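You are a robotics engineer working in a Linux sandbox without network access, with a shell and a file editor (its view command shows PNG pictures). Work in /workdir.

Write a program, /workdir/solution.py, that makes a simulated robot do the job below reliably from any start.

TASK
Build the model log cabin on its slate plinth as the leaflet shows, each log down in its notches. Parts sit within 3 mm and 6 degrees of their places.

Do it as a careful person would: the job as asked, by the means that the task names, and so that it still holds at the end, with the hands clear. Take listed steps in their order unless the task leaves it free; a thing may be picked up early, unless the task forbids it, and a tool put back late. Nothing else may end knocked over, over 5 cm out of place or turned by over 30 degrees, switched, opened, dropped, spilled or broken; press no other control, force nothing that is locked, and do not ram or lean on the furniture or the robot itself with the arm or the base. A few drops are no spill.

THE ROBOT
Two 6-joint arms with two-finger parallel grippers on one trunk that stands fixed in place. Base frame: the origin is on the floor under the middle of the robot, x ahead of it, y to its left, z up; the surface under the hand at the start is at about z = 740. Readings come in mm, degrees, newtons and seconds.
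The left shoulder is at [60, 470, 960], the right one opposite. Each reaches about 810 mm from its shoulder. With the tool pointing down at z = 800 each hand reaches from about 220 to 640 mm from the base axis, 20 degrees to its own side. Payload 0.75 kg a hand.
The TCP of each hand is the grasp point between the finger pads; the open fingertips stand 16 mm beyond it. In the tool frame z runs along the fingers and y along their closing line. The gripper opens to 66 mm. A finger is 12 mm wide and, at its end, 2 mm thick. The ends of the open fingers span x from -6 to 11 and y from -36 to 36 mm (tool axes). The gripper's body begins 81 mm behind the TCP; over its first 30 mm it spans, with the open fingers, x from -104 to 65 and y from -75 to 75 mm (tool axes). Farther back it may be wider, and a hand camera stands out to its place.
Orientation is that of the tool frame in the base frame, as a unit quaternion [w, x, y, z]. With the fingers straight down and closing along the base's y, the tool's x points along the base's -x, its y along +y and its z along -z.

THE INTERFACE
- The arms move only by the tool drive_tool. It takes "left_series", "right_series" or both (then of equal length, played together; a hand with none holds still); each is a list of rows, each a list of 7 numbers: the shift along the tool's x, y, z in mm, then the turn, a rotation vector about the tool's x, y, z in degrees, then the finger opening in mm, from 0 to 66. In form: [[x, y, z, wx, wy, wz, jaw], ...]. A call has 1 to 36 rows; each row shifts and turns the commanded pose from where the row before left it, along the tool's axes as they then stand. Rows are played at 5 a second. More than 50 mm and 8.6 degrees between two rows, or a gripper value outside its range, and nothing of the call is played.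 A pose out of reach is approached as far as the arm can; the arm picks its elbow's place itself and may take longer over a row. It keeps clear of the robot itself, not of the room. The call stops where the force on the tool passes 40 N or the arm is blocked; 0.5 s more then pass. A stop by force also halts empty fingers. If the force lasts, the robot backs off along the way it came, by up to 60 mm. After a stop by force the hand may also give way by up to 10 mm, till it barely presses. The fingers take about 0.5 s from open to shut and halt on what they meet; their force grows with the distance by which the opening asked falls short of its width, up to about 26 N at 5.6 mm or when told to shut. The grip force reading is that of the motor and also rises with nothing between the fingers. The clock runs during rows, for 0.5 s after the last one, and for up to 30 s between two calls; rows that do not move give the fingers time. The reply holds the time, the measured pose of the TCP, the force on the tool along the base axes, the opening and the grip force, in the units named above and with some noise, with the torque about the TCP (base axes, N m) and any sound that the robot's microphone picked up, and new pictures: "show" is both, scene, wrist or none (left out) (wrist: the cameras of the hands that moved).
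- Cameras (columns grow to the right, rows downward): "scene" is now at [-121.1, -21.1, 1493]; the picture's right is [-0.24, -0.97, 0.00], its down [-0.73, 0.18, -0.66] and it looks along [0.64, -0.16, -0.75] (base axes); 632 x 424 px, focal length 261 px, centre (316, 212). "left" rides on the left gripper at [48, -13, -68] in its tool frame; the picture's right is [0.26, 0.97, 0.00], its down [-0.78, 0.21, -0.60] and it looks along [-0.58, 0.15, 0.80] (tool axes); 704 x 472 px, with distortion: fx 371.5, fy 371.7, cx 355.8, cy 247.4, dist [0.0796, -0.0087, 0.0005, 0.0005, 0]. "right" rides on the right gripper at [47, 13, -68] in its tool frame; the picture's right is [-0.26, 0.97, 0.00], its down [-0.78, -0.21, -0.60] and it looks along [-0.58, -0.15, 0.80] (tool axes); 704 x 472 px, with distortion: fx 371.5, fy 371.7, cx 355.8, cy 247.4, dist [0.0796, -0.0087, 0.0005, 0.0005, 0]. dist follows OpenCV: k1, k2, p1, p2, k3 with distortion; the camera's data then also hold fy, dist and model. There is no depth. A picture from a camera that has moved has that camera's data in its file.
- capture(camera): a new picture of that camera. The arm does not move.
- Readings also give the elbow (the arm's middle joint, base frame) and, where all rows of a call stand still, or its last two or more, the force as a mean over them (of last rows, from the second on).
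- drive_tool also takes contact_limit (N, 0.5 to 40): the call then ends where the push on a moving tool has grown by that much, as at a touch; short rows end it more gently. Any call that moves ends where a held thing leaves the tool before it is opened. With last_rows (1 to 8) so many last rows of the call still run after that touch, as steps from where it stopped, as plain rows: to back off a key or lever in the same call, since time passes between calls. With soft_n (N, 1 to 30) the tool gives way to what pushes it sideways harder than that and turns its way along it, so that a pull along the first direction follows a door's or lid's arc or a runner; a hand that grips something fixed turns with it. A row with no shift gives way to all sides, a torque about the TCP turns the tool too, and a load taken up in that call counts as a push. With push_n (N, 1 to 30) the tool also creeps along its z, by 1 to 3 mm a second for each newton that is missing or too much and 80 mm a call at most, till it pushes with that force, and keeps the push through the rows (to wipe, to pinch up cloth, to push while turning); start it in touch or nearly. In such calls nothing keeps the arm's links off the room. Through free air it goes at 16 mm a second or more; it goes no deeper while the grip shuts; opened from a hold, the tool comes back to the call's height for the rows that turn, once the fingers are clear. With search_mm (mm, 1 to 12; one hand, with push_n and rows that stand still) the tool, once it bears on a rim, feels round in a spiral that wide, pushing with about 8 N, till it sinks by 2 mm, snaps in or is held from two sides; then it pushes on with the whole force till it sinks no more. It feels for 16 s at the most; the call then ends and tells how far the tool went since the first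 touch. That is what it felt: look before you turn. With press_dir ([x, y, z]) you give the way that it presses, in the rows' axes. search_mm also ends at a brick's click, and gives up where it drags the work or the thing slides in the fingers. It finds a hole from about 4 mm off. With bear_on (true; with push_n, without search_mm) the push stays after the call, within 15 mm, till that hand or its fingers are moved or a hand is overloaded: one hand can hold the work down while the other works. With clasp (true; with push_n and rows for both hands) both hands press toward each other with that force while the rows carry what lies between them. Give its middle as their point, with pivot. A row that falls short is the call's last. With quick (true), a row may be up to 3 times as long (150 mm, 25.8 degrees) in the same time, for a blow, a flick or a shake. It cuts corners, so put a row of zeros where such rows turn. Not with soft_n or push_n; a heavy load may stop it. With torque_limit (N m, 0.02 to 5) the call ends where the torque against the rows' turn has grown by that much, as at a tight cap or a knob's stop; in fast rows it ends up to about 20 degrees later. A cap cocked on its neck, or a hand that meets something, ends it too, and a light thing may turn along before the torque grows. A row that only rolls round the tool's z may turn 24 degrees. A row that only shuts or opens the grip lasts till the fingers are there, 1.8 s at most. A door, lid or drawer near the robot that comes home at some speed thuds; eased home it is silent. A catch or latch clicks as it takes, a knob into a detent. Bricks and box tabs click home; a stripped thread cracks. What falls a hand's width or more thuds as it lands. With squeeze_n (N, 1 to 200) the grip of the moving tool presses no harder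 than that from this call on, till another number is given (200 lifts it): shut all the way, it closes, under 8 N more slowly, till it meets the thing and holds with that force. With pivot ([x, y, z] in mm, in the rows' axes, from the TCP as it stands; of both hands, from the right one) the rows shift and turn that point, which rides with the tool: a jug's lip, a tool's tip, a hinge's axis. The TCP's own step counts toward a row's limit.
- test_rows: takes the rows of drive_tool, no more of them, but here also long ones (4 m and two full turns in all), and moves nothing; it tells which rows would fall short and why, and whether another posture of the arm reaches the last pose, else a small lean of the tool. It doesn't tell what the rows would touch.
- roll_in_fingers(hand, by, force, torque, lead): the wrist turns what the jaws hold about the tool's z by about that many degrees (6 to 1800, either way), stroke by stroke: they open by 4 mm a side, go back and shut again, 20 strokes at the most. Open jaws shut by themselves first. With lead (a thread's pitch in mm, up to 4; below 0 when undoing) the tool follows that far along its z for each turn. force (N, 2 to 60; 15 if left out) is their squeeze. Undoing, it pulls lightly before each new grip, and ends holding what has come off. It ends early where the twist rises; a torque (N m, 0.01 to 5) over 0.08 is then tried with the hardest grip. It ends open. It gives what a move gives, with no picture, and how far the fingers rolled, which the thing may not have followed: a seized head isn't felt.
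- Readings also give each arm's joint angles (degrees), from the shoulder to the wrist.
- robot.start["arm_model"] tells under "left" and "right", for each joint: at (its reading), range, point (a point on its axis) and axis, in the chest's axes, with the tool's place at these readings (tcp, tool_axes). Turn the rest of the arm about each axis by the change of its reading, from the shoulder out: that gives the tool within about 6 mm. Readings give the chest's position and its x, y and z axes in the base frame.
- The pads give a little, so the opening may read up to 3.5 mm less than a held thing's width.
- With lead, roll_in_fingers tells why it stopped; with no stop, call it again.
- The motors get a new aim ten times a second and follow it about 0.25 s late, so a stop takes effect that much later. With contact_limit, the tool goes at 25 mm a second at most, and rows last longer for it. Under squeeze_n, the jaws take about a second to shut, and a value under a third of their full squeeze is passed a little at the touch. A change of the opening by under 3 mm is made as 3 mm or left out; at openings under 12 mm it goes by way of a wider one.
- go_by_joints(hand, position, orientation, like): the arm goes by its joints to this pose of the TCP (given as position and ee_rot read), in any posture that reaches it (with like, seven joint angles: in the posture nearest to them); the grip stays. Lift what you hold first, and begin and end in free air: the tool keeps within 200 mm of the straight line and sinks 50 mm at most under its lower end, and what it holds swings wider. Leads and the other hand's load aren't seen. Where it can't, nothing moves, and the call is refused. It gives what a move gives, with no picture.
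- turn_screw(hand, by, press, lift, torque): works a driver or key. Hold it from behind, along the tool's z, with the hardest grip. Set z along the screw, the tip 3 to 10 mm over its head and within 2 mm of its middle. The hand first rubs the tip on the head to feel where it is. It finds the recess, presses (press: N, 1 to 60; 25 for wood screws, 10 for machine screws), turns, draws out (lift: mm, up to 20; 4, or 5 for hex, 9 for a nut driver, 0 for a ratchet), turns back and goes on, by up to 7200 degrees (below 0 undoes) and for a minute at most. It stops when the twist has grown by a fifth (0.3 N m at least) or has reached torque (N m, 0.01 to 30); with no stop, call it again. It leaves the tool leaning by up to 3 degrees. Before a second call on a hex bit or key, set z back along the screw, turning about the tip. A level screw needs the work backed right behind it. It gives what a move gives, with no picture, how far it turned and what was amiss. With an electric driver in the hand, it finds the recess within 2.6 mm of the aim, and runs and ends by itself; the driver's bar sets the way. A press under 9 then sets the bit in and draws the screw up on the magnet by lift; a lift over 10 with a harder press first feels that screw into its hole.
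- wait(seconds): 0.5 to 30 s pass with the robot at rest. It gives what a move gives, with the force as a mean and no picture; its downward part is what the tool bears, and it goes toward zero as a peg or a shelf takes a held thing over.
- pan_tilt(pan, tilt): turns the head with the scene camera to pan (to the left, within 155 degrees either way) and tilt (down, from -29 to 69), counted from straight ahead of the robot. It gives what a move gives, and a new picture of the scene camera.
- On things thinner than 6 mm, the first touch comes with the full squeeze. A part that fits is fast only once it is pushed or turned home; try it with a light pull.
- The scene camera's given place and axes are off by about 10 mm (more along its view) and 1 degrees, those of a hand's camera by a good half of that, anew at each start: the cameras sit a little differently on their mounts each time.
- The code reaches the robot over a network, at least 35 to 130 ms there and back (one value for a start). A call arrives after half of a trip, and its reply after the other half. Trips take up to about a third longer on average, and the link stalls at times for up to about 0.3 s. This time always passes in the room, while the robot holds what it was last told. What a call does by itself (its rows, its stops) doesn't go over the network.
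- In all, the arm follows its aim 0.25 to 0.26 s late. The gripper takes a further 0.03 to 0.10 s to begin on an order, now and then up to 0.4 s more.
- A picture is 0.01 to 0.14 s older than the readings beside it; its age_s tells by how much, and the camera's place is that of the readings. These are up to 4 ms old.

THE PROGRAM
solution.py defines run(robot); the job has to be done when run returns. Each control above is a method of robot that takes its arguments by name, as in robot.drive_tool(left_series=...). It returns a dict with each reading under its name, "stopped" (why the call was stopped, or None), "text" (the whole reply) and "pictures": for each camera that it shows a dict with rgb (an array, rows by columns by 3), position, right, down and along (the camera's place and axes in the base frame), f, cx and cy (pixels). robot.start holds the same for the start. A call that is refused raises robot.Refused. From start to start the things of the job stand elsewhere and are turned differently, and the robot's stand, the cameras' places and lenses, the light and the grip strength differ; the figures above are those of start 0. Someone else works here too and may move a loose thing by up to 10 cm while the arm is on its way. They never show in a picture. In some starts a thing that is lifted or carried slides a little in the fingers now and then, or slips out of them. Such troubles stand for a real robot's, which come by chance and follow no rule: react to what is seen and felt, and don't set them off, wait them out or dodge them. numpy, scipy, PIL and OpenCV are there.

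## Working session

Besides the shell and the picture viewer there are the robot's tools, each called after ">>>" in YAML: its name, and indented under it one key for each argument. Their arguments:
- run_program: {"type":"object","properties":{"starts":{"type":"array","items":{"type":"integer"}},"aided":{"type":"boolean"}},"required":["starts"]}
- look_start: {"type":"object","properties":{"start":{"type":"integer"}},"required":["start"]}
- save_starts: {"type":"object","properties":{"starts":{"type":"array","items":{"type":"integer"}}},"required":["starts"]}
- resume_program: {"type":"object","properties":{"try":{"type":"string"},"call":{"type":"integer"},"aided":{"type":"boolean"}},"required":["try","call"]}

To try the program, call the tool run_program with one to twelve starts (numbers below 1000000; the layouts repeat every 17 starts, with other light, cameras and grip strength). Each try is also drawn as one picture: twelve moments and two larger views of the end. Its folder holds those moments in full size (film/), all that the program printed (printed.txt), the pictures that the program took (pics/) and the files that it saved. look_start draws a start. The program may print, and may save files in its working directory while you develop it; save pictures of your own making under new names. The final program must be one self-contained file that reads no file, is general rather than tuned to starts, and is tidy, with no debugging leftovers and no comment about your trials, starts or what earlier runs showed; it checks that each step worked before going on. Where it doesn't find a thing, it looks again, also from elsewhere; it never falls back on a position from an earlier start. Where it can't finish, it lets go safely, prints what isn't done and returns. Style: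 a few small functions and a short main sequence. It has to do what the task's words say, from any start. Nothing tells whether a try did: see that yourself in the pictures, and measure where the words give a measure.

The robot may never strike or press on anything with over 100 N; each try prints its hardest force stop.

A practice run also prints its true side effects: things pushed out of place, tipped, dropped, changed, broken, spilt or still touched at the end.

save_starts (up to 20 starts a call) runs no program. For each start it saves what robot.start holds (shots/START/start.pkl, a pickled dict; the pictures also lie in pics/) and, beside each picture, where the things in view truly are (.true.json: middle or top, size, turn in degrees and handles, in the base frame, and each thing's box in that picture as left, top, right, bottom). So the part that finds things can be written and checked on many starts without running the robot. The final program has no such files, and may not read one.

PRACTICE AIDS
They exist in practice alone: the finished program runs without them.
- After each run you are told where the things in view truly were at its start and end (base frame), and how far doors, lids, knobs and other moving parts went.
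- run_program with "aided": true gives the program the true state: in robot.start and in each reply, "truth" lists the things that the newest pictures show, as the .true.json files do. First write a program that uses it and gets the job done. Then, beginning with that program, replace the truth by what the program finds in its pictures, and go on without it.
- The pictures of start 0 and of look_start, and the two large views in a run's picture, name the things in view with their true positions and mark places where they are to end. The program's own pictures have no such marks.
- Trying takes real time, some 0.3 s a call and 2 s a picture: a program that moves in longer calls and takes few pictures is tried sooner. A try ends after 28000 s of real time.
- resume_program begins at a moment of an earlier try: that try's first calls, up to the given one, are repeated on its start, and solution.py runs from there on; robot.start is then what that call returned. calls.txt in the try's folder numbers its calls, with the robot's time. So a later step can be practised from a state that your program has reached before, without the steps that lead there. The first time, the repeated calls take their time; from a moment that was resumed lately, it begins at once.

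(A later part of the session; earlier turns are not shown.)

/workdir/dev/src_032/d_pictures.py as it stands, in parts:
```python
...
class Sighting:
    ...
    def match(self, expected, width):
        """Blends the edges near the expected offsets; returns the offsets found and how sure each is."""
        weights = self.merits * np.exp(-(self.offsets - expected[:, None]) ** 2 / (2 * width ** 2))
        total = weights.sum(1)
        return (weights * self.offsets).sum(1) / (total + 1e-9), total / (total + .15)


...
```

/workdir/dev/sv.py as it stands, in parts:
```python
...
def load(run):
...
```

```bash
cd /workdir/src; cat b_parts.py g_planning.py
```

```text
# ---------------------------------------------------------------- the kit

TABLE = 740.
FLOORS = TABLE + np.array([0, 9.3, 16.2])  # the table, the trays and the slate
WOOD, LOG, SLATE, WHITE, PAPER, GREY, PALE, RED, GREEN, GOLD, BLUE, BLACK, MASK = range(13)
# For each paint: log(red / green), log(green / blue), the spread of these, and its usual brightness.
PAINT = np.array([[.22, .32, .07, 150], [.48, .33, .09, 130], [-.05, .03, .05, 105], [.02, .03, .05, 200],
                  [.02, .01, .05, 210], [-.02, -.04, .05, 100], [-.02, -.02, .05, 130], [.72, .17, .13, 90],
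                  [-.3, .25, .1, 85], [.2, 1., .3, 140], [-.4, -.55, .25, 80], [.02, .03, .15, 35],
                  [.02, .03, .15, 35]], np.float32)
PAD = np.array([3.3, 0, 9.])  # where a part sits between the fingers, in the tool frame


class Shape:
    """A union of painted convex pieces, each given by its corners."""

    def __init__(self, pieces):
        self.pieces = [(paint, ConvexHull(corners)) for paint, corners in pieces]
        self.paints = np.array([paint for paint, _ in pieces])
        self.corners = np.vstack([corners for _, corners in pieces])
        self.low, self.high = self.corners.min(0), self.corners.max(0)
        self.size = norm(self.high - self.low)
        self.faces = [h.equations[np.unique(h.equations.round(3) + 0., axis=0, return_index=True)[1]]
                      for _, h in self.pieces]
        self.starts = np.cumsum([0] + [len(f) for f in self.faces[:-1]])
        self.planes = np.vstack(self.faces).astype(np.float32)

    def distances(self, p):
        """How far the points lie outside each piece."""
        return np.maximum.reduceat(p @ self.planes[:, :3].T + self.planes[:, 3], self.starts, 1)

    def paint_at(self, p):
        d = self.distances(p)
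        return np.where(d.min(1) < 1e-3, self.paints[d.argmin(1)], -1)

    @cached_property
    def edges(self):
        """Points along the edges that can show, and the edges' directions there."""
        points, ways = [], []
        for (_, hull), faces in zip(self.pieces, self.faces):
            on = np.abs(hull.points @ faces[:, :3].T + faces[:, 3]) < 1e-3
            for i, j in zip(*np.nonzero(np.triu(on.T.astype(int) @ on, 1) > 1)):
                a, b = max(itertools.combinations(hull.points[on[:, i] & on[:, j]], 2), key=lambda e: norm(e[0] - e[1]))
                n = int(min(norm(b - a) / 2 + .4, 12 + norm(b - a) / 8))
                points += [a + (b - a) * (s + .5) / n for s in range(n)]
                ways += [unit(b - a)] * n
        points, ways = np.array(points), np.array(ways)
        side = .2 * unit(np.cross(ways, [.31, .57, .76]))
        ring = np.array([self.paint_at(points + np.cos(t) * side + np.sin(t) * np.cross(ways, side))
                         for t in np.arange(24) * np.pi / 12])
        air = (ring < 0).sum(0)
        shows = (air > 0) & ((air != 12) | (np.where(ring < 0, 99, ring).min(0) != ring.max(0)))
        return points[shows], ways[shows]

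    @cached_property
    def skin(self):
        """Points spread over the surface in random order, with their normals and paints."""
        rng = np.random.default_rng(0)
        corners = np.vstack([h.points[h.simplices] for _, h in self.pieces])
        normals = np.vstack([h.equations[:, :3] for _, h in self.pieces])
        paints = np.concatenate([[paint] * len(h.simplices) for paint, h in self.pieces])
        area = norm(np.cross(corners[:, 1] - corners[:, 0], corners[:, 2] - corners[:, 0]), axis=1)
        share = area / np.sqrt(np.bincount(paints, area)[paints]) * (paints != MASK)
        k = rng.choice(len(area), 4000, p=share / share.sum())
        points = np.einsum('nk,nkc->nc', rng.dirichlet([.7] * 3, len(k)), corners[k])
        bare = np.flatnonzero(self.paint_at(points + .3 * normals[k]) < 0)[:600]
        return points[bare], normals[k[bare]], paints[k[bare]]

    def cast(self, T, rays):
        """Depth, paint and normal of the first surface on each ray; T is the pose in the camera's frame."""
        normals = (self.planes[:, :3] @ T[:3, :3].T).astype(np.float32)
        slope = rays.astype(np.float32) @ normals.T + np.float32(1e-12)
        t = (normals @ T[:3, 3] - self.planes[:, 3]).astype(np.float32) / slope
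        front = np.where(slope < 0, t, -np.inf)
        enter = np.maximum.reduceat(front, self.starts, 1)
        leave = np.minimum.reduceat(np.where(slope < 0, np.inf, t), self.starts, 1)
        enter[(enter > leave) | (enter < 0)] = np.inf
        depth = enter.min(1)
        return depth, self.paints[enter.argmin(1)], normals[(front == depth[:, None]).argmax(1)]


class Kind(Shape):
    """A sort of thing: how many there are, the paint it is spotted by, the ways it can rest and the turns that leave it
    looking the same, how it can be gripped, and how deep it goes into its seat."""

    def __init__(self, name, count, paint, pieces, rests=(), alike=(), grips=(), entry=0):
        super().__init__(pieces)
        self.name, self.count, self.paint, self.grips, self.entry = name, count, paint, grips, entry
        self.rests, self.alike = rot([0 * Z, *rests]), turn([0 * Z, *alike])
        if grips:
            tools, self.widths, self.costs = map(np.array, zip(*grips))
            self.tools = self.alike[:, None] @ tools


def grips(points, width, leans, about=(0, 0, 0), cost=0.):
    """Tool pose in a part's frame, width and cost of grips from above that close along y, lean about that line and are
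    then turned by about."""
    return [(pose(point, rot(about) @ rot(lean * Y) @ rot(spin * Z) @ rot(180 * Y)) @ pose(-PAD), width, cost)
            for point in points for lean in leans for spin in (0, 180)]


def box(x, y, z):
    return np.array(list(itertools.product(*[v if np.ndim(v) else (-v, v) for v in (x, y, z)])), float)


def lathe(radii, heights):
    return np.array([(r * np.cos(t), r * np.sin(t), z) for r, z in np.broadcast(radii, heights)
                     for t in np.arange(12) * np.pi / 6])


def frame(paint, outer, inner, z, at=(0, 0, 0)):
    walls = box(outer[0], (inner[1], outer[1]), z), box((inner[0], outer[0]), inner[1], z)
    return [(paint, wall * [s, s, 1] + at) for wall in walls for s in (1, -1)]


def between_notches(half, notch):
    return (-half, -notch - 10.6), (10.6 - notch, notch - 10.6), (notch + 10.6, half)


def log(half, notch, at=(0, 0, 0)):
    ribs = [np.vstack([box(x, 8.85, [s * 5.]), box(x, 4.5, [s * 9.35])])
            for x in between_notches(half, notch) for s in (1, -1)]
    return [(LOG, piece + at) for piece in [np.vstack([box(half, 9.85, 4), box(half, 8.85, 5)]), *ribs]]


def log_kind(name, count, half, notch):
    holds = [grip for x in (0, notch - 21, 21 - notch) for roll in (0, 45, 90, 135) for lean in range(-30, 31, 15)
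             for grip in grips([rot(roll * X) @ (x, 0, abs(lean) / 10)], 19.7, [lean], roll * X, 3 * (x != 0) + (lean / 25) ** 2)]
    return Kind(name, count, LOG, log(half, notch), [45 * X, 90 * X, 135 * X], [180 * X, 180 * Y, 180 * Z], holds, 4.4)


def gable():
    feet = [box(x, 9.65, (0, 4.3)) for x in between_notches(62.5, 40.15)]
    side = np.vstack([box([10.8], 9.65, (4.3, 44.7)), box([62.5], 9.65, (4.3, 13.5))])
    return [(LOG, piece) for piece in [box(10.8, 9.65, (4.3, 28.9)), side, side * [-1, 1, 1], *feet]]


def roof():
    side = np.vstack([box(90.2, [0], (43.9, 47.9)), box(90.2, [70.2], [4.3]), box(90.2, [68.5], [0])])
    return [(GREY, side), (GREY, side * [1, -1, 1]), (RED, box((-90, 31.8), 5.7, (43.9, 62.8))),
            (PALE, box(11.5, 11.5, (38, 50)) + 52 * X), *frame(PALE, (16.1, 16.1), (11.5, 11.5), (38, 60.8), 52 * X)]


def flagpole():
    bands = (WHITE, 0, 92.1), (GOLD, 92.1, 103.7), (BLUE, 103.7, 116.3), (WHITE, 116.3, 124)
    ball = np.radians(range(-75, 76, 30))
    return [(paint, lathe(4.15, z)) for paint, *z in bands] + [(GOLD, lathe(4.9 * np.cos(ball), 126.9 + 4.9 * np.sin(ball)))]


def plinth():
    return [(SLATE, box(120, (-107.2, 82.6), (3.5, 16.2))), *log(80, 58, (0, 40.15, SILL)), *log(80, 58, (0, -40.15, SILL)),
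            (WHITE, lathe(11.2, (16.2, 34.8)) + SOCKET), (BLACK, lathe(4.4, (34, 34.82)) + SOCKET),
            *frame(WHITE, (21.5, 7.7), (17.5, 3.5), (16.2, 26.6), SLOT), (WHITE, box(21.4, (-80.6, -66.4), (16.2, 21.6)))]


def finger(side, gap=0):
    def section(z, back, strut):
        middle, half, face = 3.61 - .077 * (16 - z), 4.8 + .282 * (16 - z), .1 * (15 - z)
        return box((middle + strut * half, middle + strut * (half - 9.6)), (face, back), [z])
    struts = [(BLACK, np.vstack([section(z, back, s) for z, back in ((15.64, 2.1), (-29.85, 21.75), (-42, 26.2))]))
              for s in (1, -1)]
    knuckle = np.vstack([box((-x, x), (2, 28), [z]) for x, z in ((21, -36), (30, -46), (34, -55), (34, -66), (28, -82))])
    return [(paint, (piece + gap / 2 * Y) * [1, side, 1]) for paint, piece in [*struts, (MASK, knuckle)]]


# The plinth's frame lies on the table under the middle of the cabin; the door faces -y.
SILL, COURSE, SOCKET, SLOT = 16.65, 9.95, np.array([-97.1, -84.4, 0]), np.array([0, -58.7, 0])
PLINTH = Kind('plinth', 1, SLATE, plinth())
LEAFLET = Kind('leaflet', 1, PAPER, [(PAPER, np.vstack([box((0, 3), 210, [0]), box((148, 151), 210, [259])])),
                                     (MASK, np.vstack([box((3, 178), 210, [0]), box([151], 210, [259])]))])
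LONG = log_kind('long log', 7, 80, 58)
SHORT = log_kind('short log', 6, 62.5, 40.15)
LOGS = LONG, SHORT
GABLE = Kind('gable', 2, LOG, gable(), [90 * X], [180 * Z], entry=4.4,
             grips=grips([19 * Z], 19.3, range(-30, 31, 15)) + grips([14.5 * Z], 28.9, [0], 90 * X, cost=3)
             + grips([(32, 0, 17), (-32, 0, 17)], 19.3, range(0, 360, 30), cost=3))
ROOF = Kind('roof', 1, RED, roof(), entry=5, grips=grips([(2, 0, 56)], 11.4, range(-30, 31, 15)))
DOOR = Kind('door', 1, GREEN, [(GREEN, box(16.7, 2.86, (0, 57.5))), (WHITE, box(9.3, 2.9, (35, 51)))], [90 * X], [180 * Z],
            entry=9.3, grips=grips([(0, 4.5, 48)], 33.4, range(10, 91, 10), 90 * Z)
            + grips([50 * Z], 5.7, range(-60, 61, 20)) + grips([10 * Z], 5.7, range(90, 271, 30), cost=2))
CHIMNEY = Kind('chimney', 1, RED, [(RED, box(10.9, 10.9, (0, 43.5))), (WHITE, box(13, 13, (43.5, 47)))], [87 * X],
               [a * Z for a in (90, 180, 270)], entry=10.5,
               grips=grips([44 * Z], 26, range(-90, 91, 15)) + grips([12 * Z], 21.8, range(60, 301, 30), cost=2))
FLAGPOLE = Kind('flagpole', 1, BLUE, flagpole(), [90 * X], [a * Z for a in range(20, 360, 20)], entry=17.5,
                grips=grips([108 * Z], 8.2, range(0, 121, 15)) + grips([70 * Z], 8.2, range(30, 121, 15)))
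STANDS = {DOOR: Kind('door holder', 0, WOOD, frame(MASK, (22.8, 8.7), (19, 5), (0, 10.2))),
          FLAGPOLE: Kind('pole holder', 0, WOOD, frame(MASK, (14, 14), (5, 5), (0, 19.5)))}
KINDS = [PLINTH, LEAFLET, ROOF, CHIMNEY, DOOR, FLAGPOLE, GABLE, LONG, SHORT]
FINGERS = {side: Shape(finger(side)) for side in (1, -1)}
PALM = Shape([(BLACK, box(38, 75, (-112, -81))), (BLACK, box((-104, 65), 32, (-230, -81)))])


Step = namedtuple('Step', 'kind seat bearers')


def leaflet_steps():
    """The parts in the leaflet's order, each with its pose in the plinth's frame and the steps that it rests on."""
    steps, eaves = [], SILL + 6 * COURSE + .8
    for course in range(1, 7):
        z, below = SILL + course * COURSE, range(len(steps))[-2:]
        steps += [Step(SHORT, pose((58 * s, 0, z), rot(90 * Z)), below) if course % 2
                  else Step(LONG, pose((0, 40.15 * s, z)), below) for s in (1, -1)]
    return steps + [Step(DOOR, pose(SLOT + 17.6 * Z), ()),
                    *(Step(GABLE, pose((x, 0, eaves), rot(90 * Z)), (10, 11)) for x in (58, -58)),
                    Step(LONG, pose((eaves + 33.65) * Z), (13, 14)), Step(ROOF, pose((eaves + 8.9) * Z), (13, 14, 15)),
                    Step(CHIMNEY, pose((52, 0, eaves + 59)), (16,)), Step(FLAGPOLE, pose(SOCKET + 17.3 * Z), ())]


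STEPS = leaflet_steps()


# ---------------------------------------------------------------- choosing grips

HOPELESS = 90.  # no plan may cost more


def crowding(gaps):
    return np.maximum(3 - gaps, 0) ** 2 / 3


def back(T, distance):
    return T @ pose(-distance * Z)


def raised(T, height):
    return pose(height * Z) @ T


def access(bench, arm, tools, jaws, things, margin=0):
    """What it costs to work at each tool pose with the jaws that wide, among these things."""
    q = arm.solve(np.array([tools, back(tools, 25), back(tools, 60), raised(tools, 50)]))
    cost = strain(q).max(0) + 3 * (1 + tools[..., 2, 2])
    cost[(cost > 25) | (tools[..., 2, 2] > .3)] = np.inf
    for jaw in np.unique(jaws):
        k = np.isfinite(cost) & (jaws == jaw)
        if k.any():
            cost[k] += crowding(np.min([bench.gaps(arm, p[k], jaw, things=things) for p in q[:3]], 0) - margin).sum(-1)
    return cost


def seating(bench, arm, part, tools, widths):
    """What it costs to set the part in with each tool pose; the fingers must keep off the cabin both shut and open."""
    things = [t for t in bench.things if t is not part]
    return np.maximum(*(access(bench, arm, tools, widths + more, things, 2) for more in (0, 16)))


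@cache
def passing(kind):
    """What it costs to take a part in each way (second and third index) out of each grip (first index)."""
    balls = np.array([hand_balls(width) for width in kind.widths])
    centres, radii = apply(kind.tools, balls[..., :3]), balls[0, :, 3]
    gaps = np.array([between(centres, radii, holder, radii) for holder in centres[0]])
    facing = np.einsum('gi,sti->gst', kind.tools[0, :, :3, 2], kind.tools[..., :3, 2])
    return np.where(gaps > 2, 8 + kind.costs + crowding(gaps - 5) + 2 * np.maximum(facing + .6, 0) ** 2, np.inf)


def prospects(bench, part, seat):
    """For each arm and grip, what it costs to get the part to its seat: at once, and by way of the other hand."""
    kind = part.kind
    direct = {arm: seating(bench, arm, part, seat @ kind.tools, kind.widths).min(0) for arm in bench.arms}
    onward = {arm: np.inf for arm in bench.arms}
    for _ in range(3):
        onward = {bench.other(arm): (passing(kind) + np.minimum(direct[arm], onward[arm])).min((1, 2)) for arm in bench.arms}
    return direct, onward


def plan_pick(bench, parts, seat):
    """The best of these parts to pick, with the arm (its jaws set), the grip and the tool's pose in the part's frame.
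    A log or gable may be taken a little canted, as the fingers turn it square. After setbacks the choice varies."""
    kind, options = parts[0].kind, []
    cants = (np.arange(-21, 22, 7) if kind.paint == LOG else np.zeros(1))[:, None, None]
    tools = nudge(kind.tools @ pose(PAD), cants[..., None] * np.r_[0 * X, X]) @ pose(-PAD)
    for part in parts:
        direct, onward = prospects(bench, part, seat)
        height = max(apply(part.T, kind.corners)[:, 2].min(), FLOORS[0 if settle(part) else 1])
        floor = Thing(ROOM[0].kind, pose((height - TABLE) * Z))
        for arm, more in itertools.product(bench.arms, (16, 7)):
            cost = (access(bench, arm, part.T @ tools, kind.widths + more, [floor, *bench.things])
                    + np.minimum(direct[arm], onward[arm]) + kind.costs + (cants / 6) ** 2 + 14 / more)
            cost += RANDOM.uniform(0, 4 * bench.setbacks, len(kind.costs))
            for k in zip(*np.unravel_index(np.argsort(cost, None)[:40], cost.shape)):
                options.append((cost[k], part, arm, k[2], kind.widths[k[2]] + more, tools[k]))
    for cost, part, arm, grip, jaw, tool in sorted((o for o in options if o[0] < HOPELESS), key=lambda o: o[0]):
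        if abs(arm.jaw - jaw) > 1:
            arm.set_jaw(jaw)
        if arm.allows([arm.solve(pose(-2 * X) @ back(part.T @ tool, d)) for d in (60, 30, -3)]):
            P('plan', arm.name, kind.name, part.T[:3, 3], 'cost %.1f grip %d jaw %.0f' % (cost, grip, jaw), arm.solve(part.T @ tool), (part.T @ tool)[:3, 2], 'cant %.0f' % norm(offset(tool, kind.tools[:, grip])[:, 3:], axis=1).min()) ##
            return part, arm, grip, tool
    raise Failed(f'there is no way to grip the {kind.name}')


def plan_pass(bench, giver, worth):
    """The giver's posture for handing its part over, the taker's grip, and the taker's pose in the part's frame."""
    taker, kind, options = bench.other(giver), giver.load.kind, []
    costs = passing(kind)[giver.grip] + worth
    places = pose(RANDOM.uniform((300, -90, 840), (420, 90, 1000), (4000, 3)), Rotation.random(4000, RANDOM).as_matrix())
    q, away = giver.solve(places), giver.solve(back(places, 80))
    ease = np.maximum(strain(q), strain(away)) + (places[:, 2, 3] - TABLE) / 40 + np.abs(q - giver.q).max(1) / 100
    k = np.argsort(ease)[:700]
    k = k[bench.gaps(giver, np.array([q[k], away[k]]), 50, True).min((0, 2)) > 28]
    for twin, grip in zip(*np.unravel_index(np.argsort(costs, None)[:16], costs.shape)):
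        tools = places[k] @ giver.hold @ kind.tools[twin, grip]
        p = taker.solve(np.array([tools, back(tools, 90)]))
        cost = costs[twin, grip] + ease[k] + strain(p).max(0) + np.abs(p[0] - taker.q).max(1) / 100 + np.ptp(p, axis=0).max(1) / 30
        options += [(cost[j], q[k[j]], p[:, j], grip, kind.tools[twin, grip]) for j in np.argsort(cost)[:20]]
    things = [t for t in bench.things if t is not giver.load]
    for cost, q, p, grip, tool in sorted(options, key=lambda o: o[0]):
        if cost < HOPELESS and bench.gaps(taker, p, 50, things=things).min() > 28:
            P('pass', 'cost %.1f grip %d' % (cost, grip), q, p[0], giver.tool(q)[:3, 3]) ##
            return q, grip, tool
    raise Failed(f'there is no way to hand the {kind.name} over')
```

```bash
cd /workdir/dev; export OMP_NUM_THREADS=1 OPENBLAS_NUM_THREADS=1; cat > t70.py <<'E'
import sys,pickle,numpy as np
np.set_printoptions(suppress=True,linewidth=200,precision=2)
run,a,b=sys.argv[1],int(sys.argv[2]),int(sys.argv[3])
f=open(f'/workdir/runs/{run}/rec.pkl','rb')
for i in range(b+1):
    n,k,r=pickle.load(f)
    if i>=a:
        print(i,n,{kk:(np.round(v,2).tolist() if 'series' in kk and len(v)<4 else len(v)) for kk,v in k.items()})
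        if n=='drive_tool':
            h=list(k)[0].split('_')[0]
            print('   ',r['time'],r[h+'_position'],r[h+'_joint angles'],r[h+'_finger_gap'],r[h+'_wrist_force'],r['stopped'],[kk for kk in r if not kk.startswith(('left','right','chest','head','time','stopped','text','pictures','truth'))])
E
python t70.py 033_start39 1204 1217; grep -n "call 1208" -A22 ../runs/033_start39/out.txt | cut -c1-200
```

```text
1204 drive_tool {'right_series': [[-0.59, 0.55, 1.34, 0.1, -0.11, 0.05, 0.0]]}
    1763.1 [381.8, -317.9, 862.8] [38.2, 2.0, 0.0, 145.3, -103.8, 24.1, 40.5] 18.9 [-1.0, -0.8, 3.5] None []
1205 drive_tool {'right_series': [[-0.45, 0.64, 1.26, 0.11, -0.07, 0.1, 0.0]]}
    1763.9 [383.9, -317.5, 861.7] [38.2, 2.6, 0.0, 145.3, -106.6, 24.8, 43.8] 18.9 [-0.6, 0.9, 2.0] None []
1206 drive_tool {'right_series': [[-0.32, 1.31, 0.6, -0.06, -0.07, -0.13, 0.0]]}
    1764.7 [383.2, -317.9, 859.8] [38.2, 2.9, 0.0, 145.3, -106.3, 24.7, 43.6] 18.9 [-0.8, -1.3, 0.9] None []
1207 capture {'camera': 4}
1208 capture {'camera': 5}
1209 drive_tool {'right_series': [[-0.23, 0.36, 0.14, -0.02, -0.05, -0.09, 0.0]]}
    1766.6 [383.3, -317.4, 859.4] [38.2, 3.0, 0.0, 145.3, -106.8, 24.7, 43.9] 18.9 [-0.4, 0.5, 1.9] None []
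1210 drive_tool {'right_series': [[-0.0, 0.16, -0.16, -0.03, -0.0, -0.04, 0.0]]}
    1767.4 [383.3, -317.4, 859.4] [38.2, 3.0, 0.0, 145.3, -106.8, 24.7, 43.9] 18.9 [-0.4, -0.3, 2.8] None []
1211 drive_tool {'right_series': [[0.0, 0.0, 0.0, -0.0, 0.0, -0.0, 35.7], [0.0, 0.0, 0.0, -0.0, 0.0, -0.0, 35.7]]}
    1768.6 [383.5, -316.8, 858.9] [38.2, 3.1, 0.0, 145.5, -108.1, 24.7, 45.0] 35.9 [1.5, 0.4, 1.1] None []
1212 drive_tool {'right_series': [[-3.4, -17.11, -11.65, 2.68, -1.4, 1.27, 35.7]]}
    1769.5 [385.6, -314.3, 873.7] [38.1, 0.5, 0.0, 145.5, -107.2, 24.4, 44.1] 36.0 [1.8, 2.5, -2.9] None []
1213 drive_tool {'right_series': [[-0.14, 1.23, -0.32, -0.12, -0.03, -0.14, 35.7]]}
    1770.3 [385.4, -314.5, 874.2] [38.1, 0.4, 0.0, 145.5, -107.0, 24.3, 44.0] 36.0 [2.4, 2.8, -1.2] None []
1214 drive_tool {'right_series': [[-0.14, 1.23, -0.32, -0.12, -0.03, -0.14, 35.7]]}
    1771.1 [385.2, -314.9, 874.1] [38.1, 0.4, 0.0, 145.6, -107.2, 24.4, 44.3] 35.9 [4.2, 2.4, -0.5] None []
1215 drive_tool {'right_series': 7}
    1773.1 [361.0, -319.6, 884.4] [41.3, -5.3, 0.0, 148.4, -94.8, 25.5, 33.2] 35.9 [4.1, 1.8, -2.3] None []
1216 drive_tool {'right_series': 5}
    1774.8 [348.5, -320.4, 894.1] [43.3, -9.2, 0.0, 149.1, -84.2, 26.5, 23.5] 35.9 [3.8, 2.1, -3.4] None []
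1217 drive_tool {'right_series': 25}
    1780.4 [434.3, -367.5, 991.8] [7.9, 17.2, 0.0, 82.8, 14.5, 96.7, -113.3] 66.0 [-4.7, -0.1, -2.2] None []
1087:  hold 0.74 0.74 [-0.66 -0.04 -0.18  0.44  0.36  0.1 ] call 1208
1088-  aim: vs nominal [-1.92 -0.04  1.16  0.4   0.6   0.2 ] seat [-0.   -0.01  0.    0.    0.    0.  ] part [-0.53 -0.38  1.17 -0.14  0.07 -0.37] rise 1.3
1089-    creep 0.4 -> -0.1 owed 0.0 [-0.49 -0.03  0.    0.04  0.21  0.19]
1090-    creep 0.0 -> -0.1 owed 0.0 [-0.49 -0.03  0.    0.04  0.21  0.19]
1091-  STRAIGHTENED [-0.02 -0.49  0.74 -0.2   0.06 -0.19]
1092-    slack [ 1. -1.  1.] [ 1.19  1.3   0.08 -4.18  2.08  5.58] [ 371.98 -299.28  874.18]
1093-    slack [ 1. -0.  1.] [ 1.27  1.44  0.2  -4.58  2.04  5.82] [ 371.81 -299.47  874.71]
1094-    slack [ 1. -0.  1.] [ 1.34  1.42  0.21 -4.17  1.81  5.2 ] [ 371.6  -299.85  874.59]
1095-    creep 24.7 -> 15.2 owed 0.0 [-2.29  0.07 -2.25 -0.5   0.88 -0.07]
1096-    creep 15.2 -> -0.5 owed 0.0 [-1.39 -0.15 -1.38 -0.27  0.01  0.14]
1097-INSPECT 15 long log 0.78 0.78 [-0.21 -2.55  0.58  0.46 -0.16 -0.51] off 2.6 rise 0.9 call 1223
1098-  ALL 0.2 0.5 0.3 0.6 0.3 0.5 0.4 0.5 1.2 0.8 2.2 1.6 0.4 2.9 2.6 tilt [ 0.3  -0.11] z 740.1
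1099-TROUBLE a long log is out of place call 1223 
1100-plinth 0.79 [ 0.37 -0.03 -0.07 -0.1  -0.3   0.14]
1101-INSPECT 13 gable 0.75 0.80 [ 0.49 -3.67  0.55  0.17 -0.07 -0.33] off 3.8 rise 0.7 call 1243
1102-INSPECT 14 gable 0.76 0.80 [ 0.3  -3.16  0.06  0.48 -0.1  -0.3 ] off 3.4 rise 0.6 call 1243
1103-  ALL 0.2 0.5 0.3 0.7 0.4 0.5 0.3 0.6 1.5 1.0 2.8 2.4 0.2 tilt [ 0.01 -0.01] z 740.0
1104-INSPECT 12 door 0.71 0.78 [-0.1  -0.58  0.03 -0.11 -0.11 -0.1 ] off 0.5 rise 0.1 call 1249
1105-  ALL 0.2 0.5 0.3 0.6 0.3 0.4 0.2 0.5 1.6 1.2 2.8 2.5 0.5 tilt [ 0.   -0.01] z 740.0
1106-INSPECT 10 long log 0.79 0.78 [ 0.68 -2.79 -0.1  -1.06  0.13 -0.44] off 2.9 rise 0.3 call 1255
1107-INSPECT 11 long log 0.70 0.78 [-0.08 -2.24  0.31 -0.11 -0.21 -0.32] off 2.3 rise 0.6 call 1255
1108-  ALL 0.2 0.3 0.5 0.6 0.3 0.5 0.2 0.5 1.7 1.1 2.9 2.3 0.4 tilt [0.01 0.  ] z 740.0
1109-INSPECT 10 long log 0.78 0.77 [ 0.67 -2.88 -0.1  -1.26  0.14 -0.44] off 3.0 rise 0.3 call 1261
```

```bash
cd /workdir/dev; export OMP_NUM_THREADS=1 OPENBLAS_NUM_THREADS=1; cat > t71.py <<'E'
import sys,pickle,numpy as np,glob,collections,re
C=collections.Counter()
for d in sorted(glob.glob('/workdir/runs/03[23]_*')):
    f=open(d+'/rec.pkl','rb');i=-1
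    while True:
        i+=1
        try: n,k,r=pickle.load(f)
        except EOFError: break
        if n in('drive_tool','go_by_joints'):
            ex=[(kk,r[kk]) for kk in r if not kk.startswith(('chest','head','time','stopped','text','pictures','truth')) and not re.match(r'(left|right)_(position|ee_rot|wrist_force|ft_torque|finger_gap|grip_force|joint angles|elbow)$',kk)]
            if ex:
                key=tuple(e[0] for e in ex);C[key]+=1
                if C[key]<6 or 'sound' not in str(key): print(d[-12:],i,n,str(ex)[:260])
print(C)
E
python t71.py | tail -40; sed -n 1058,1087p ../runs/033_start39/out.txt | cut -c1-170
```

```text
/033_start57 1707 drive_tool [("right joints allow a turn about the tool's z of", [310.0, -30.0])]
/033_start57 1708 drive_tool [("right joints allow a turn about the tool's z of", [310.0, -30.0])]
/033_start57 1709 drive_tool [("right joints allow a turn about the tool's z of", [310.0, -30.0])]
/033_start57 1710 drive_tool [("right joints allow a turn about the tool's z of", [310.0, -30.0])]
/033_start57 1711 drive_tool [("right joints allow a turn about the tool's z of", [310.0, -30.0])]
/033_start57 1712 drive_tool [("right joints allow a turn about the tool's z of", [310.0, -30.0])]
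/033_start57 1713 drive_tool [("right joints allow a turn about the tool's z of", [310.0, -30.0])]
/033_start57 1714 drive_tool [("right joints allow a turn about the tool's z of", [310.0, -30.0])]
/033_start57 1715 drive_tool [("right joints allow a turn about the tool's z of", [310.0, -30.0])]
/033_start57 1716 drive_tool [('left_mean force', [0.23, -2.9, 1.17]), ('right_mean force', [1.06, -0.3, 0.1]), ("right joints allow a turn about the tool's z of", [310.0, -30.0])]
/033_start57 1717 drive_tool [("right joints allow a turn about the tool's z of", [310.0, -30.0])]
/033_start57 1718 drive_tool [("right joints allow a turn about the tool's z of", [310.0, -30.0])]
/033_start57 1719 drive_tool [("right joints allow a turn about the tool's z of", [310.0, -30.0])]
/033_start57 1720 drive_tool [("right joints allow a turn about the tool's z of", [310.0, -30.0])]
/033_start57 1721 drive_tool [("right joints allow a turn about the tool's z of", [310.0, -30.0])]
/033_start57 1722 drive_tool [("right joints allow a turn about the tool's z of", [310.0, -30.0])]
/033_start57 1723 drive_tool [("right joints allow a turn about the tool's z of", [310.0, -30.0])]
/033_start57 1724 drive_tool [("right joints allow a turn about the tool's z of", [310.0, -30.0])]
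/033_start57 1725 drive_tool [("right joints allow a turn about the tool's z of", [310.0, -40.0])]
/033_start57 1726 drive_tool [("right joints allow a turn about the tool's z of", [280.0, -60.0])]
/033_start57 1728 drive_tool [("left joints allow a turn about the tool's z of", [200.0, -140.0])]
/033_start57 1729 drive_tool [("right joints allow a turn about the tool's z of", [330.0, -10.0])]
/033_start57 1731 drive_tool [("right joints allow a turn about the tool's z of", [150.0, -200.0])]
/033_start57 1733 drive_tool [("right joints allow a turn about the tool's z of", [140.0, -200.0])]
/033_start57 1734 drive_tool [("right joints allow a turn about the tool's z of", [280.0, -70.0])]
/033_start57 1736 drive_tool [("right joints allow a turn about the tool's z of", [330.0, -10.0])]
/033_start57 1738 drive_tool [("right joints allow a turn about the tool's z of", [150.0, -200.0])]
/033_start57 1740 drive_tool [("right joints allow a turn about the tool's z of", [250.0, -90.0])]
/033_start57 1742 drive_tool [("right joints allow a turn about the tool's z of", [140.0, -200.0])]
/033_start57 1743 drive_tool [("left joints allow a turn about the tool's z of", [330.0, -20.0])]
/033_start57 1745 drive_tool [("left joints allow a turn about the tool's z of", [200.0, -140.0])]
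/033_start57 1746 drive_tool [("right joints allow a turn about the tool's z of", [140.0, -210.0])]
/033_start57 1748 drive_tool [("right joints allow a turn about the tool's z of", [230.0, -110.0])]
/033_start57 1750 drive_tool [("right joints allow a turn about the tool's z of", [20.0, -320.0])]
/033_start57 1752 drive_tool [("right joints allow a turn about the tool's z of", [20.0, -320.0])]
/033_start57 1754 drive_tool [('left_mean force', [3.84, -2.49, 1.04]), ('right_mean force', [4.88, 2.87, 0.03]), ("right joints allow a turn about the tool's z of", [20.0, -320.0])]
/033_start57 1756 drive_tool [("right joints allow a turn about the tool's z of", [140.0, -200.0])]
/033_start57 1757 drive_tool [('left_mean force', [3.34, -2.54, 0.81]), ('right_mean force', [5.02, 3.48, 1.13]), ("left joints allow a turn about the tool's z of", [200.0, -140.0])]
/033_start57 1759 drive_tool [("left joints allow a turn about the tool's z of", [200.0, -140.0])]
Counter({("right joints allow a turn about the tool's z of",): 20067, ("left joints allow a turn about the tool's z of",): 4374, ('left_mean force', 'right_mean force', "right joints allow a turn about the tool's z of"): 1052, ('left_mean force', 'right_mean force', "left joints allow a turn about the tool's z of"): 263, ('left_mean force', 'right_mean force', 'right hand out of reach, approached as far as the arm can', "right joints allow a turn about the tool's z of"): 2, ('right hand out of reach, approached as far as the arm can', "right joints allow a turn about the tool's z of"): 1})
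    creep 2.4 -> 0.3 owed 0.0 [ 0.39  0.54  0.44  0.1  -0.15  0.05]
  gap 18.9 19.7
    slack [1. 0. 0.] [-0.11 -0.51 -0.15 -0.48  0.1   0.08] [342.95  89.83 880.04]
    creep 3.0 -> 6.5 owed 0.0 [-1.7   0.43 -0.22  0.04  0.15 -0.17]
    creep 3.0 -> 3.9 owed 0.0 [-2.18  0.49 -0.72  0.05  0.15 -0.17]
    creep 3.0 -> 0.9 owed 0.0 [-1.47  0.37 -0.25  0.04  0.08 -0.09]
    creep 40.0 -> 31.2 owed 0.0 [ 0.81 -0.33 -0.73  0.18  0.12  0.23]
    creep 31.2 -> 0.7 owed 0.0 [-0.02 -0.2  -1.46 -0.21 -0.21  0.31]
  seating 1.0 direct 1.0 onward 19.0
  watch [ -48.85   52.4    39.15  -48.14   48.83 -119.32] [-235.26 -198.65  -99.42]
  cabin 0.78 [-0.87  0.17 -0.37  0.05  0.05  0.01] [-0.68 -0.08  1.28  0.16 -0.21 -0.18]
  hold 0.72 0.73 [-1.85 -0.01  1.58 -0.04 -0.02  0.1 ] call 1192
  aim: vs nominal [-1.25 -0.01  1.33 -0.04  0.24  0.1 ] seat [ 0.    0.    0.   -0.   -0.   -0.04] part [-0.63 -1.   52.16 -0.18 -0.46 -0.3 ] rise 52.8
    slack [-0.  1.  1.] [ 0.69  1.92  0.46 -6.03 -0.01  6.78] [ 369.85 -302.57  907.79]
    creep 13.2 -> 24.3 owed 0.0 [-0.05  0.57  0.   -0.32 -0.32  0.  ]
    creep 8.5 -> 15.8 owed 0.0 [-0.79 -0.77  0.   -0.04 -0.25 -0.34]
    creep 5.5 -> 9.5 owed 0.0 [-0.13 -0.41  0.   -0.04 -0.48 -0.35]
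    creep 3.3 -> 6.6 owed 0.0 [-0.19 -0.65  0.   -0.05 -0.46 -0.53]
    creep 3.0 -> 3.1 owed 0.0 [ 0.56 -0.48  0.   -0.36 -0.56 -0.22]
    creep 3.0 -> 1.5 owed 1.4 [ 0.55 -0.41  0.   -0.45 -0.32 -0.26]
    creep 1.5 -> -1.1 owed 0.0 [ 0.45 -0.42  0.   -0.28 -0.44 -0.45]
    sink 1.4 -> 9.1 owed 0.0 caught 0 [ 0.19 -0.22  0.   -0.27 -0.46 -0.45] [0. 0.] [0.4, 1.1, 2.9]
    sink 1.4 -> 8.2 owed 0.0 caught 0 [ 0.83  0.49  0.   -0.4  -0.55 -0.33] [0. 0.] [-0.1, 0.5, 1.5]
    sink 1.4 -> 6.0 owed 0.0 caught 0 [ 1.02  1.41  0.    0.03 -0.53 -0.15] [0. 0.] [0.6, 0.2, 1.5]
    sink 1.4 -> 4.6 owed 0.0 caught 0 [ 0.79  1.11  0.    0.02 -0.62 -0.33] [0. 0.] [-1.0, -0.8, 3.5]
    sink 1.4 -> 3.5 owed 0.0 caught 0 [-1.26  0.65  0.   -0.35 -0.03  0.05] [0. 0.] [-0.6, 0.9, 2.0]
    sink 1.4 -> 1.5 owed 0.0 caught 0 [-0.52  1.08  0.   -0.15 -0.35  0.04] [0. 0.] [-0.8, -1.3, 0.9]
  SUNK 1.5 caught 0 [-0.52  1.08  0.   -0.15 -0.35  0.04]
  cabin 0.78 [-0.82  0.17 -0.88 -0.02  0.01  0.04] [-0.93 -0.24  1.3   0.17 -0.28 -0.21]
  hold 0.74 0.74 [-0.66 -0.04 -0.18  0.44  0.36  0.1 ] call 1208
```

```bash
cd /workdir/dev; export OMP_NUM_THREADS=1 OPENBLAS_NUM_THREADS=1; cat > t71.py <<'E'
import sys,pickle,numpy as np,glob,collections,re
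C=collections.Counter()
for d in sorted(glob.glob('/workdir/runs/%s*'%sys.argv[1])):
    try: f=open(d+'/rec.pkl','rb');i=-1
    except OSError: continue
    while True:
        i+=1
        try: n,k,r=pickle.load(f)
        except Exception: break
        if n in('drive_tool','go_by_joints'):
            ex=[(kk,r[kk]) for kk in r if not kk.startswith(('chest','head','time','stopped','text','pictures','truth')) and not re.match(r'(left|right)(_position|_ee_rot|_wrist_force|_ft_torque|_finger_gap|_grip_force|_joint angles|_elbow|_mean force| joints allow.*)$',kk)]
            if ex or r['stopped']:
                h=list(k)[0].split('_')[0] if n=='drive_tool' else k['hand']
                print(d[-12:],i,n,len(list(k.values())[0]),str(ex)[:200],r['stopped'],r[h+'_joint angles'],r[h+'_position'])
E
python t71.py 0[23] | tail -30
```

```text
/025_start26 1606 drive_tool 1 [('stops so far', '2, the hardest at 48 N')] None [65.4, 20.0, 0.0, 111.8, -42.9, 47.7, 102.2] [322.6, -138.9, 851.5]
/025_start26 1607 drive_tool 3 [('stops so far', '2, the hardest at 48 N')] None [67.1, 17.0, 0.0, 111.8, -41.1, 50.9, 100.5] [310.4, -138.3, 871.4]
/025_start26 1608 drive_tool 2 [('stops so far', '2, the hardest at 48 N')] None [68.0, 15.5, 0.0, 111.9, -40.2, 52.6, 99.9] [304.1, -138.4, 880.9]
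/025_start26 1609 drive_tool 19 [('stops so far', '2, the hardest at 48 N')] None [28.3, -5.9, 0.0, 112.0, 0.2, 74.1, 27.7] [338.0, 319.8, 981.9]
/025_start26 1610 drive_tool 11 [('stops so far', '2, the hardest at 48 N')] None [63.0, 33.6, 0.0, 66.4, -10.5, 100.6, 64.7] [292.2, -93.3, 941.2]
/025_start26 1612 drive_tool 16 [('stops so far', '2, the hardest at 48 N')] None [39.9, -1.4, 0.0, 118.7, 18.5, 53.6, -29.7] [298.7, -203.7, 933.7]
/025_start26 1614 drive_tool 17 [('stops so far', '2, the hardest at 48 N')] None [44.1, 38.2, 0.0, 57.5, 3.3, 106.1, -104.0] [380.2, -144.1, 943.9]
/025_start26 1616 drive_tool 24 [('stops so far', '2, the hardest at 48 N')] None [28.4, -6.0, 0.0, 112.3, 0.2, 73.3, 27.8] [339.2, -318.7, 980.8]
/025_start26 1617 drive_tool 7 [('stops so far', '2, the hardest at 48 N')] None [40.5, 19.5, 0.0, 80.8, -16.3, 94.8, 42.7] [401.1, -252.4, 984.6]
/025_start26 1619 drive_tool 15 [('stops so far', '2, the hardest at 48 N')] None [14.2, 3.2, 0.0, 104.1, 19.4, 71.5, -51.2] [403.3, -317.9, 977.9]
/025_start26 1621 drive_tool 18 [('stops so far', '2, the hardest at 48 N')] None [32.6, 29.0, 0.0, 65.0, -10.6, 105.7, -116.2] [441.1, -268.1, 987.7]
/025_start26 1623 drive_tool 25 [('stops so far', '2, the hardest at 48 N')] None [28.2, -6.0, 0.0, 112.4, 0.2, 73.4, 27.6] [338.4, -319.8, 980.0]
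/025_start26 1624 drive_tool 16 [('stops so far', '2, the hardest at 48 N')] None [69.9, 38.7, 0.0, 58.6, -5.4, 62.7, 12.9] [281.9, -87.9, 932.2]
/025_start26 1626 drive_tool 16 [('stops so far', '2, the hardest at 48 N')] None [28.0, -5.7, 0.0, 111.7, 0.2, 74.0, 27.5] [340.5, 320.3, 982.1]
/025_start26 1627 drive_tool 13 [('stops so far', '2, the hardest at 48 N')] None [39.5, -1.8, 0.0, 118.7, 18.6, 53.9, -29.6] [300.3, -205.2, 936.5]
/025_start26 1629 drive_tool 17 [('stops so far', '2, the hardest at 48 N')] None [43.9, 38.4, 0.0, 56.7, 3.4, 106.6, -103.9] [382.1, -144.0, 946.2]
/025_start26 1631 drive_tool 36 [('stops so far', '2, the hardest at 48 N')] None [51.0, 4.6, 0.0, 115.6, -22.6, 54.4, 132.5] [340.2, -223.9, 915.2]
/025_start26 1632 drive_tool 6 [('stops so far', '2, the hardest at 48 N')] None [51.7, 6.3, 0.0, 122.4, -25.4, 42.7, 160.4] [331.5, -220.1, 877.1]
/025_start26 1634 drive_tool 16 [('stops so far', '2, the hardest at 48 N')] None [45.0, -0.4, 0.0, 132.9, -11.4, 30.0, 54.8] [313.9, -243.6, 868.3]
/025_start26 1636 drive_tool 20 [('stops so far', '2, the hardest at 48 N')] None [39.3, -0.3, 0.0, 132.9, -7.3, 29.9, -74.4] [330.6, -264.5, 867.2]
/025_start26 1638 drive_tool 2 [('stops so far', '2, the hardest at 48 N')] None [39.3, -0.3, 0.0, 132.9, -7.4, 29.9, -74.4] [330.7, -264.6, 867.3]
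/025_start26 1639 go_by_joints 5 [('stops so far', '2, the hardest at 48 N')] None [39.4, -0.3, 0.0, 132.9, -7.3, 30.2, -74.5] [329.9, -265.3, 867.3]
/025_start26 1640 drive_tool 20 [('stops so far', '2, the hardest at 48 N')] None [28.3, -6.1, 0.0, 112.8, 0.1, 73.5, 27.7] [336.1, -320.9, 978.7]
/025_start26 1641 drive_tool 2 [('stops so far', '2, the hardest at 48 N')] None [27.9, -5.7, 0.0, 111.7, 0.2, 74.0, 27.5] [340.4, 320.3, 982.1]
/025_start26 1642 go_by_joints 4 [('stops so far', '2, the hardest at 48 N')] None [27.9, -5.7, 0.0, 111.8, 0.2, 73.8, 27.8] [340.7, 320.5, 981.3]
/025_start26 1643 drive_tool 4 [('stops so far', '2, the hardest at 48 N')] None [28.0, -5.7, 0.0, 112.1, 0.0, 73.6, 28.0] [339.9, 321.0, 979.7]
/025_start28 875 drive_tool 3 [] stopped in row 3 (left hand): the held thing left the tool; the commanded pose is now the measured one [39.1, 45.0, 0.0, 67.3, 1.8, 67.6, -48.7] [469.4, 129.2, 816.9]
/032_start23 1528 drive_tool 2 [('right hand out of reach, approached as far as the arm can', "row 1 (row 1: the arm can't take that pose from this posture; short by 0.0 mm and 3.0 degrees)")] None [45.5, 34.7, 0.0, 88.3, -16.4, 46.5, -120.2] [447.3, -134.1, 817.9]
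/032_start23 2207 drive_tool 2 [('right hand out of reach, approached as far as the arm can', "row 1 (row 1: the arm can't take that pose from this posture; short by 0.0 mm and 3.0 degrees)")] None [22.0, 19.8, 0.0, 127.5, -1.2, 31.8, 4.3] [360.5, -350.7, 770.0]
/033_start39 787 drive_tool 1 [('right hand out of reach, approached as far as the arm can', "row 1 (row 1: the arm would meet the robot's body; short by 3.0 mm and 0.0 degrees)")] None [-43.0, 11.6, 0.0, 146.9, 22.8, 35.1, 25.8] [229.5, -567.1, 771.9]
```

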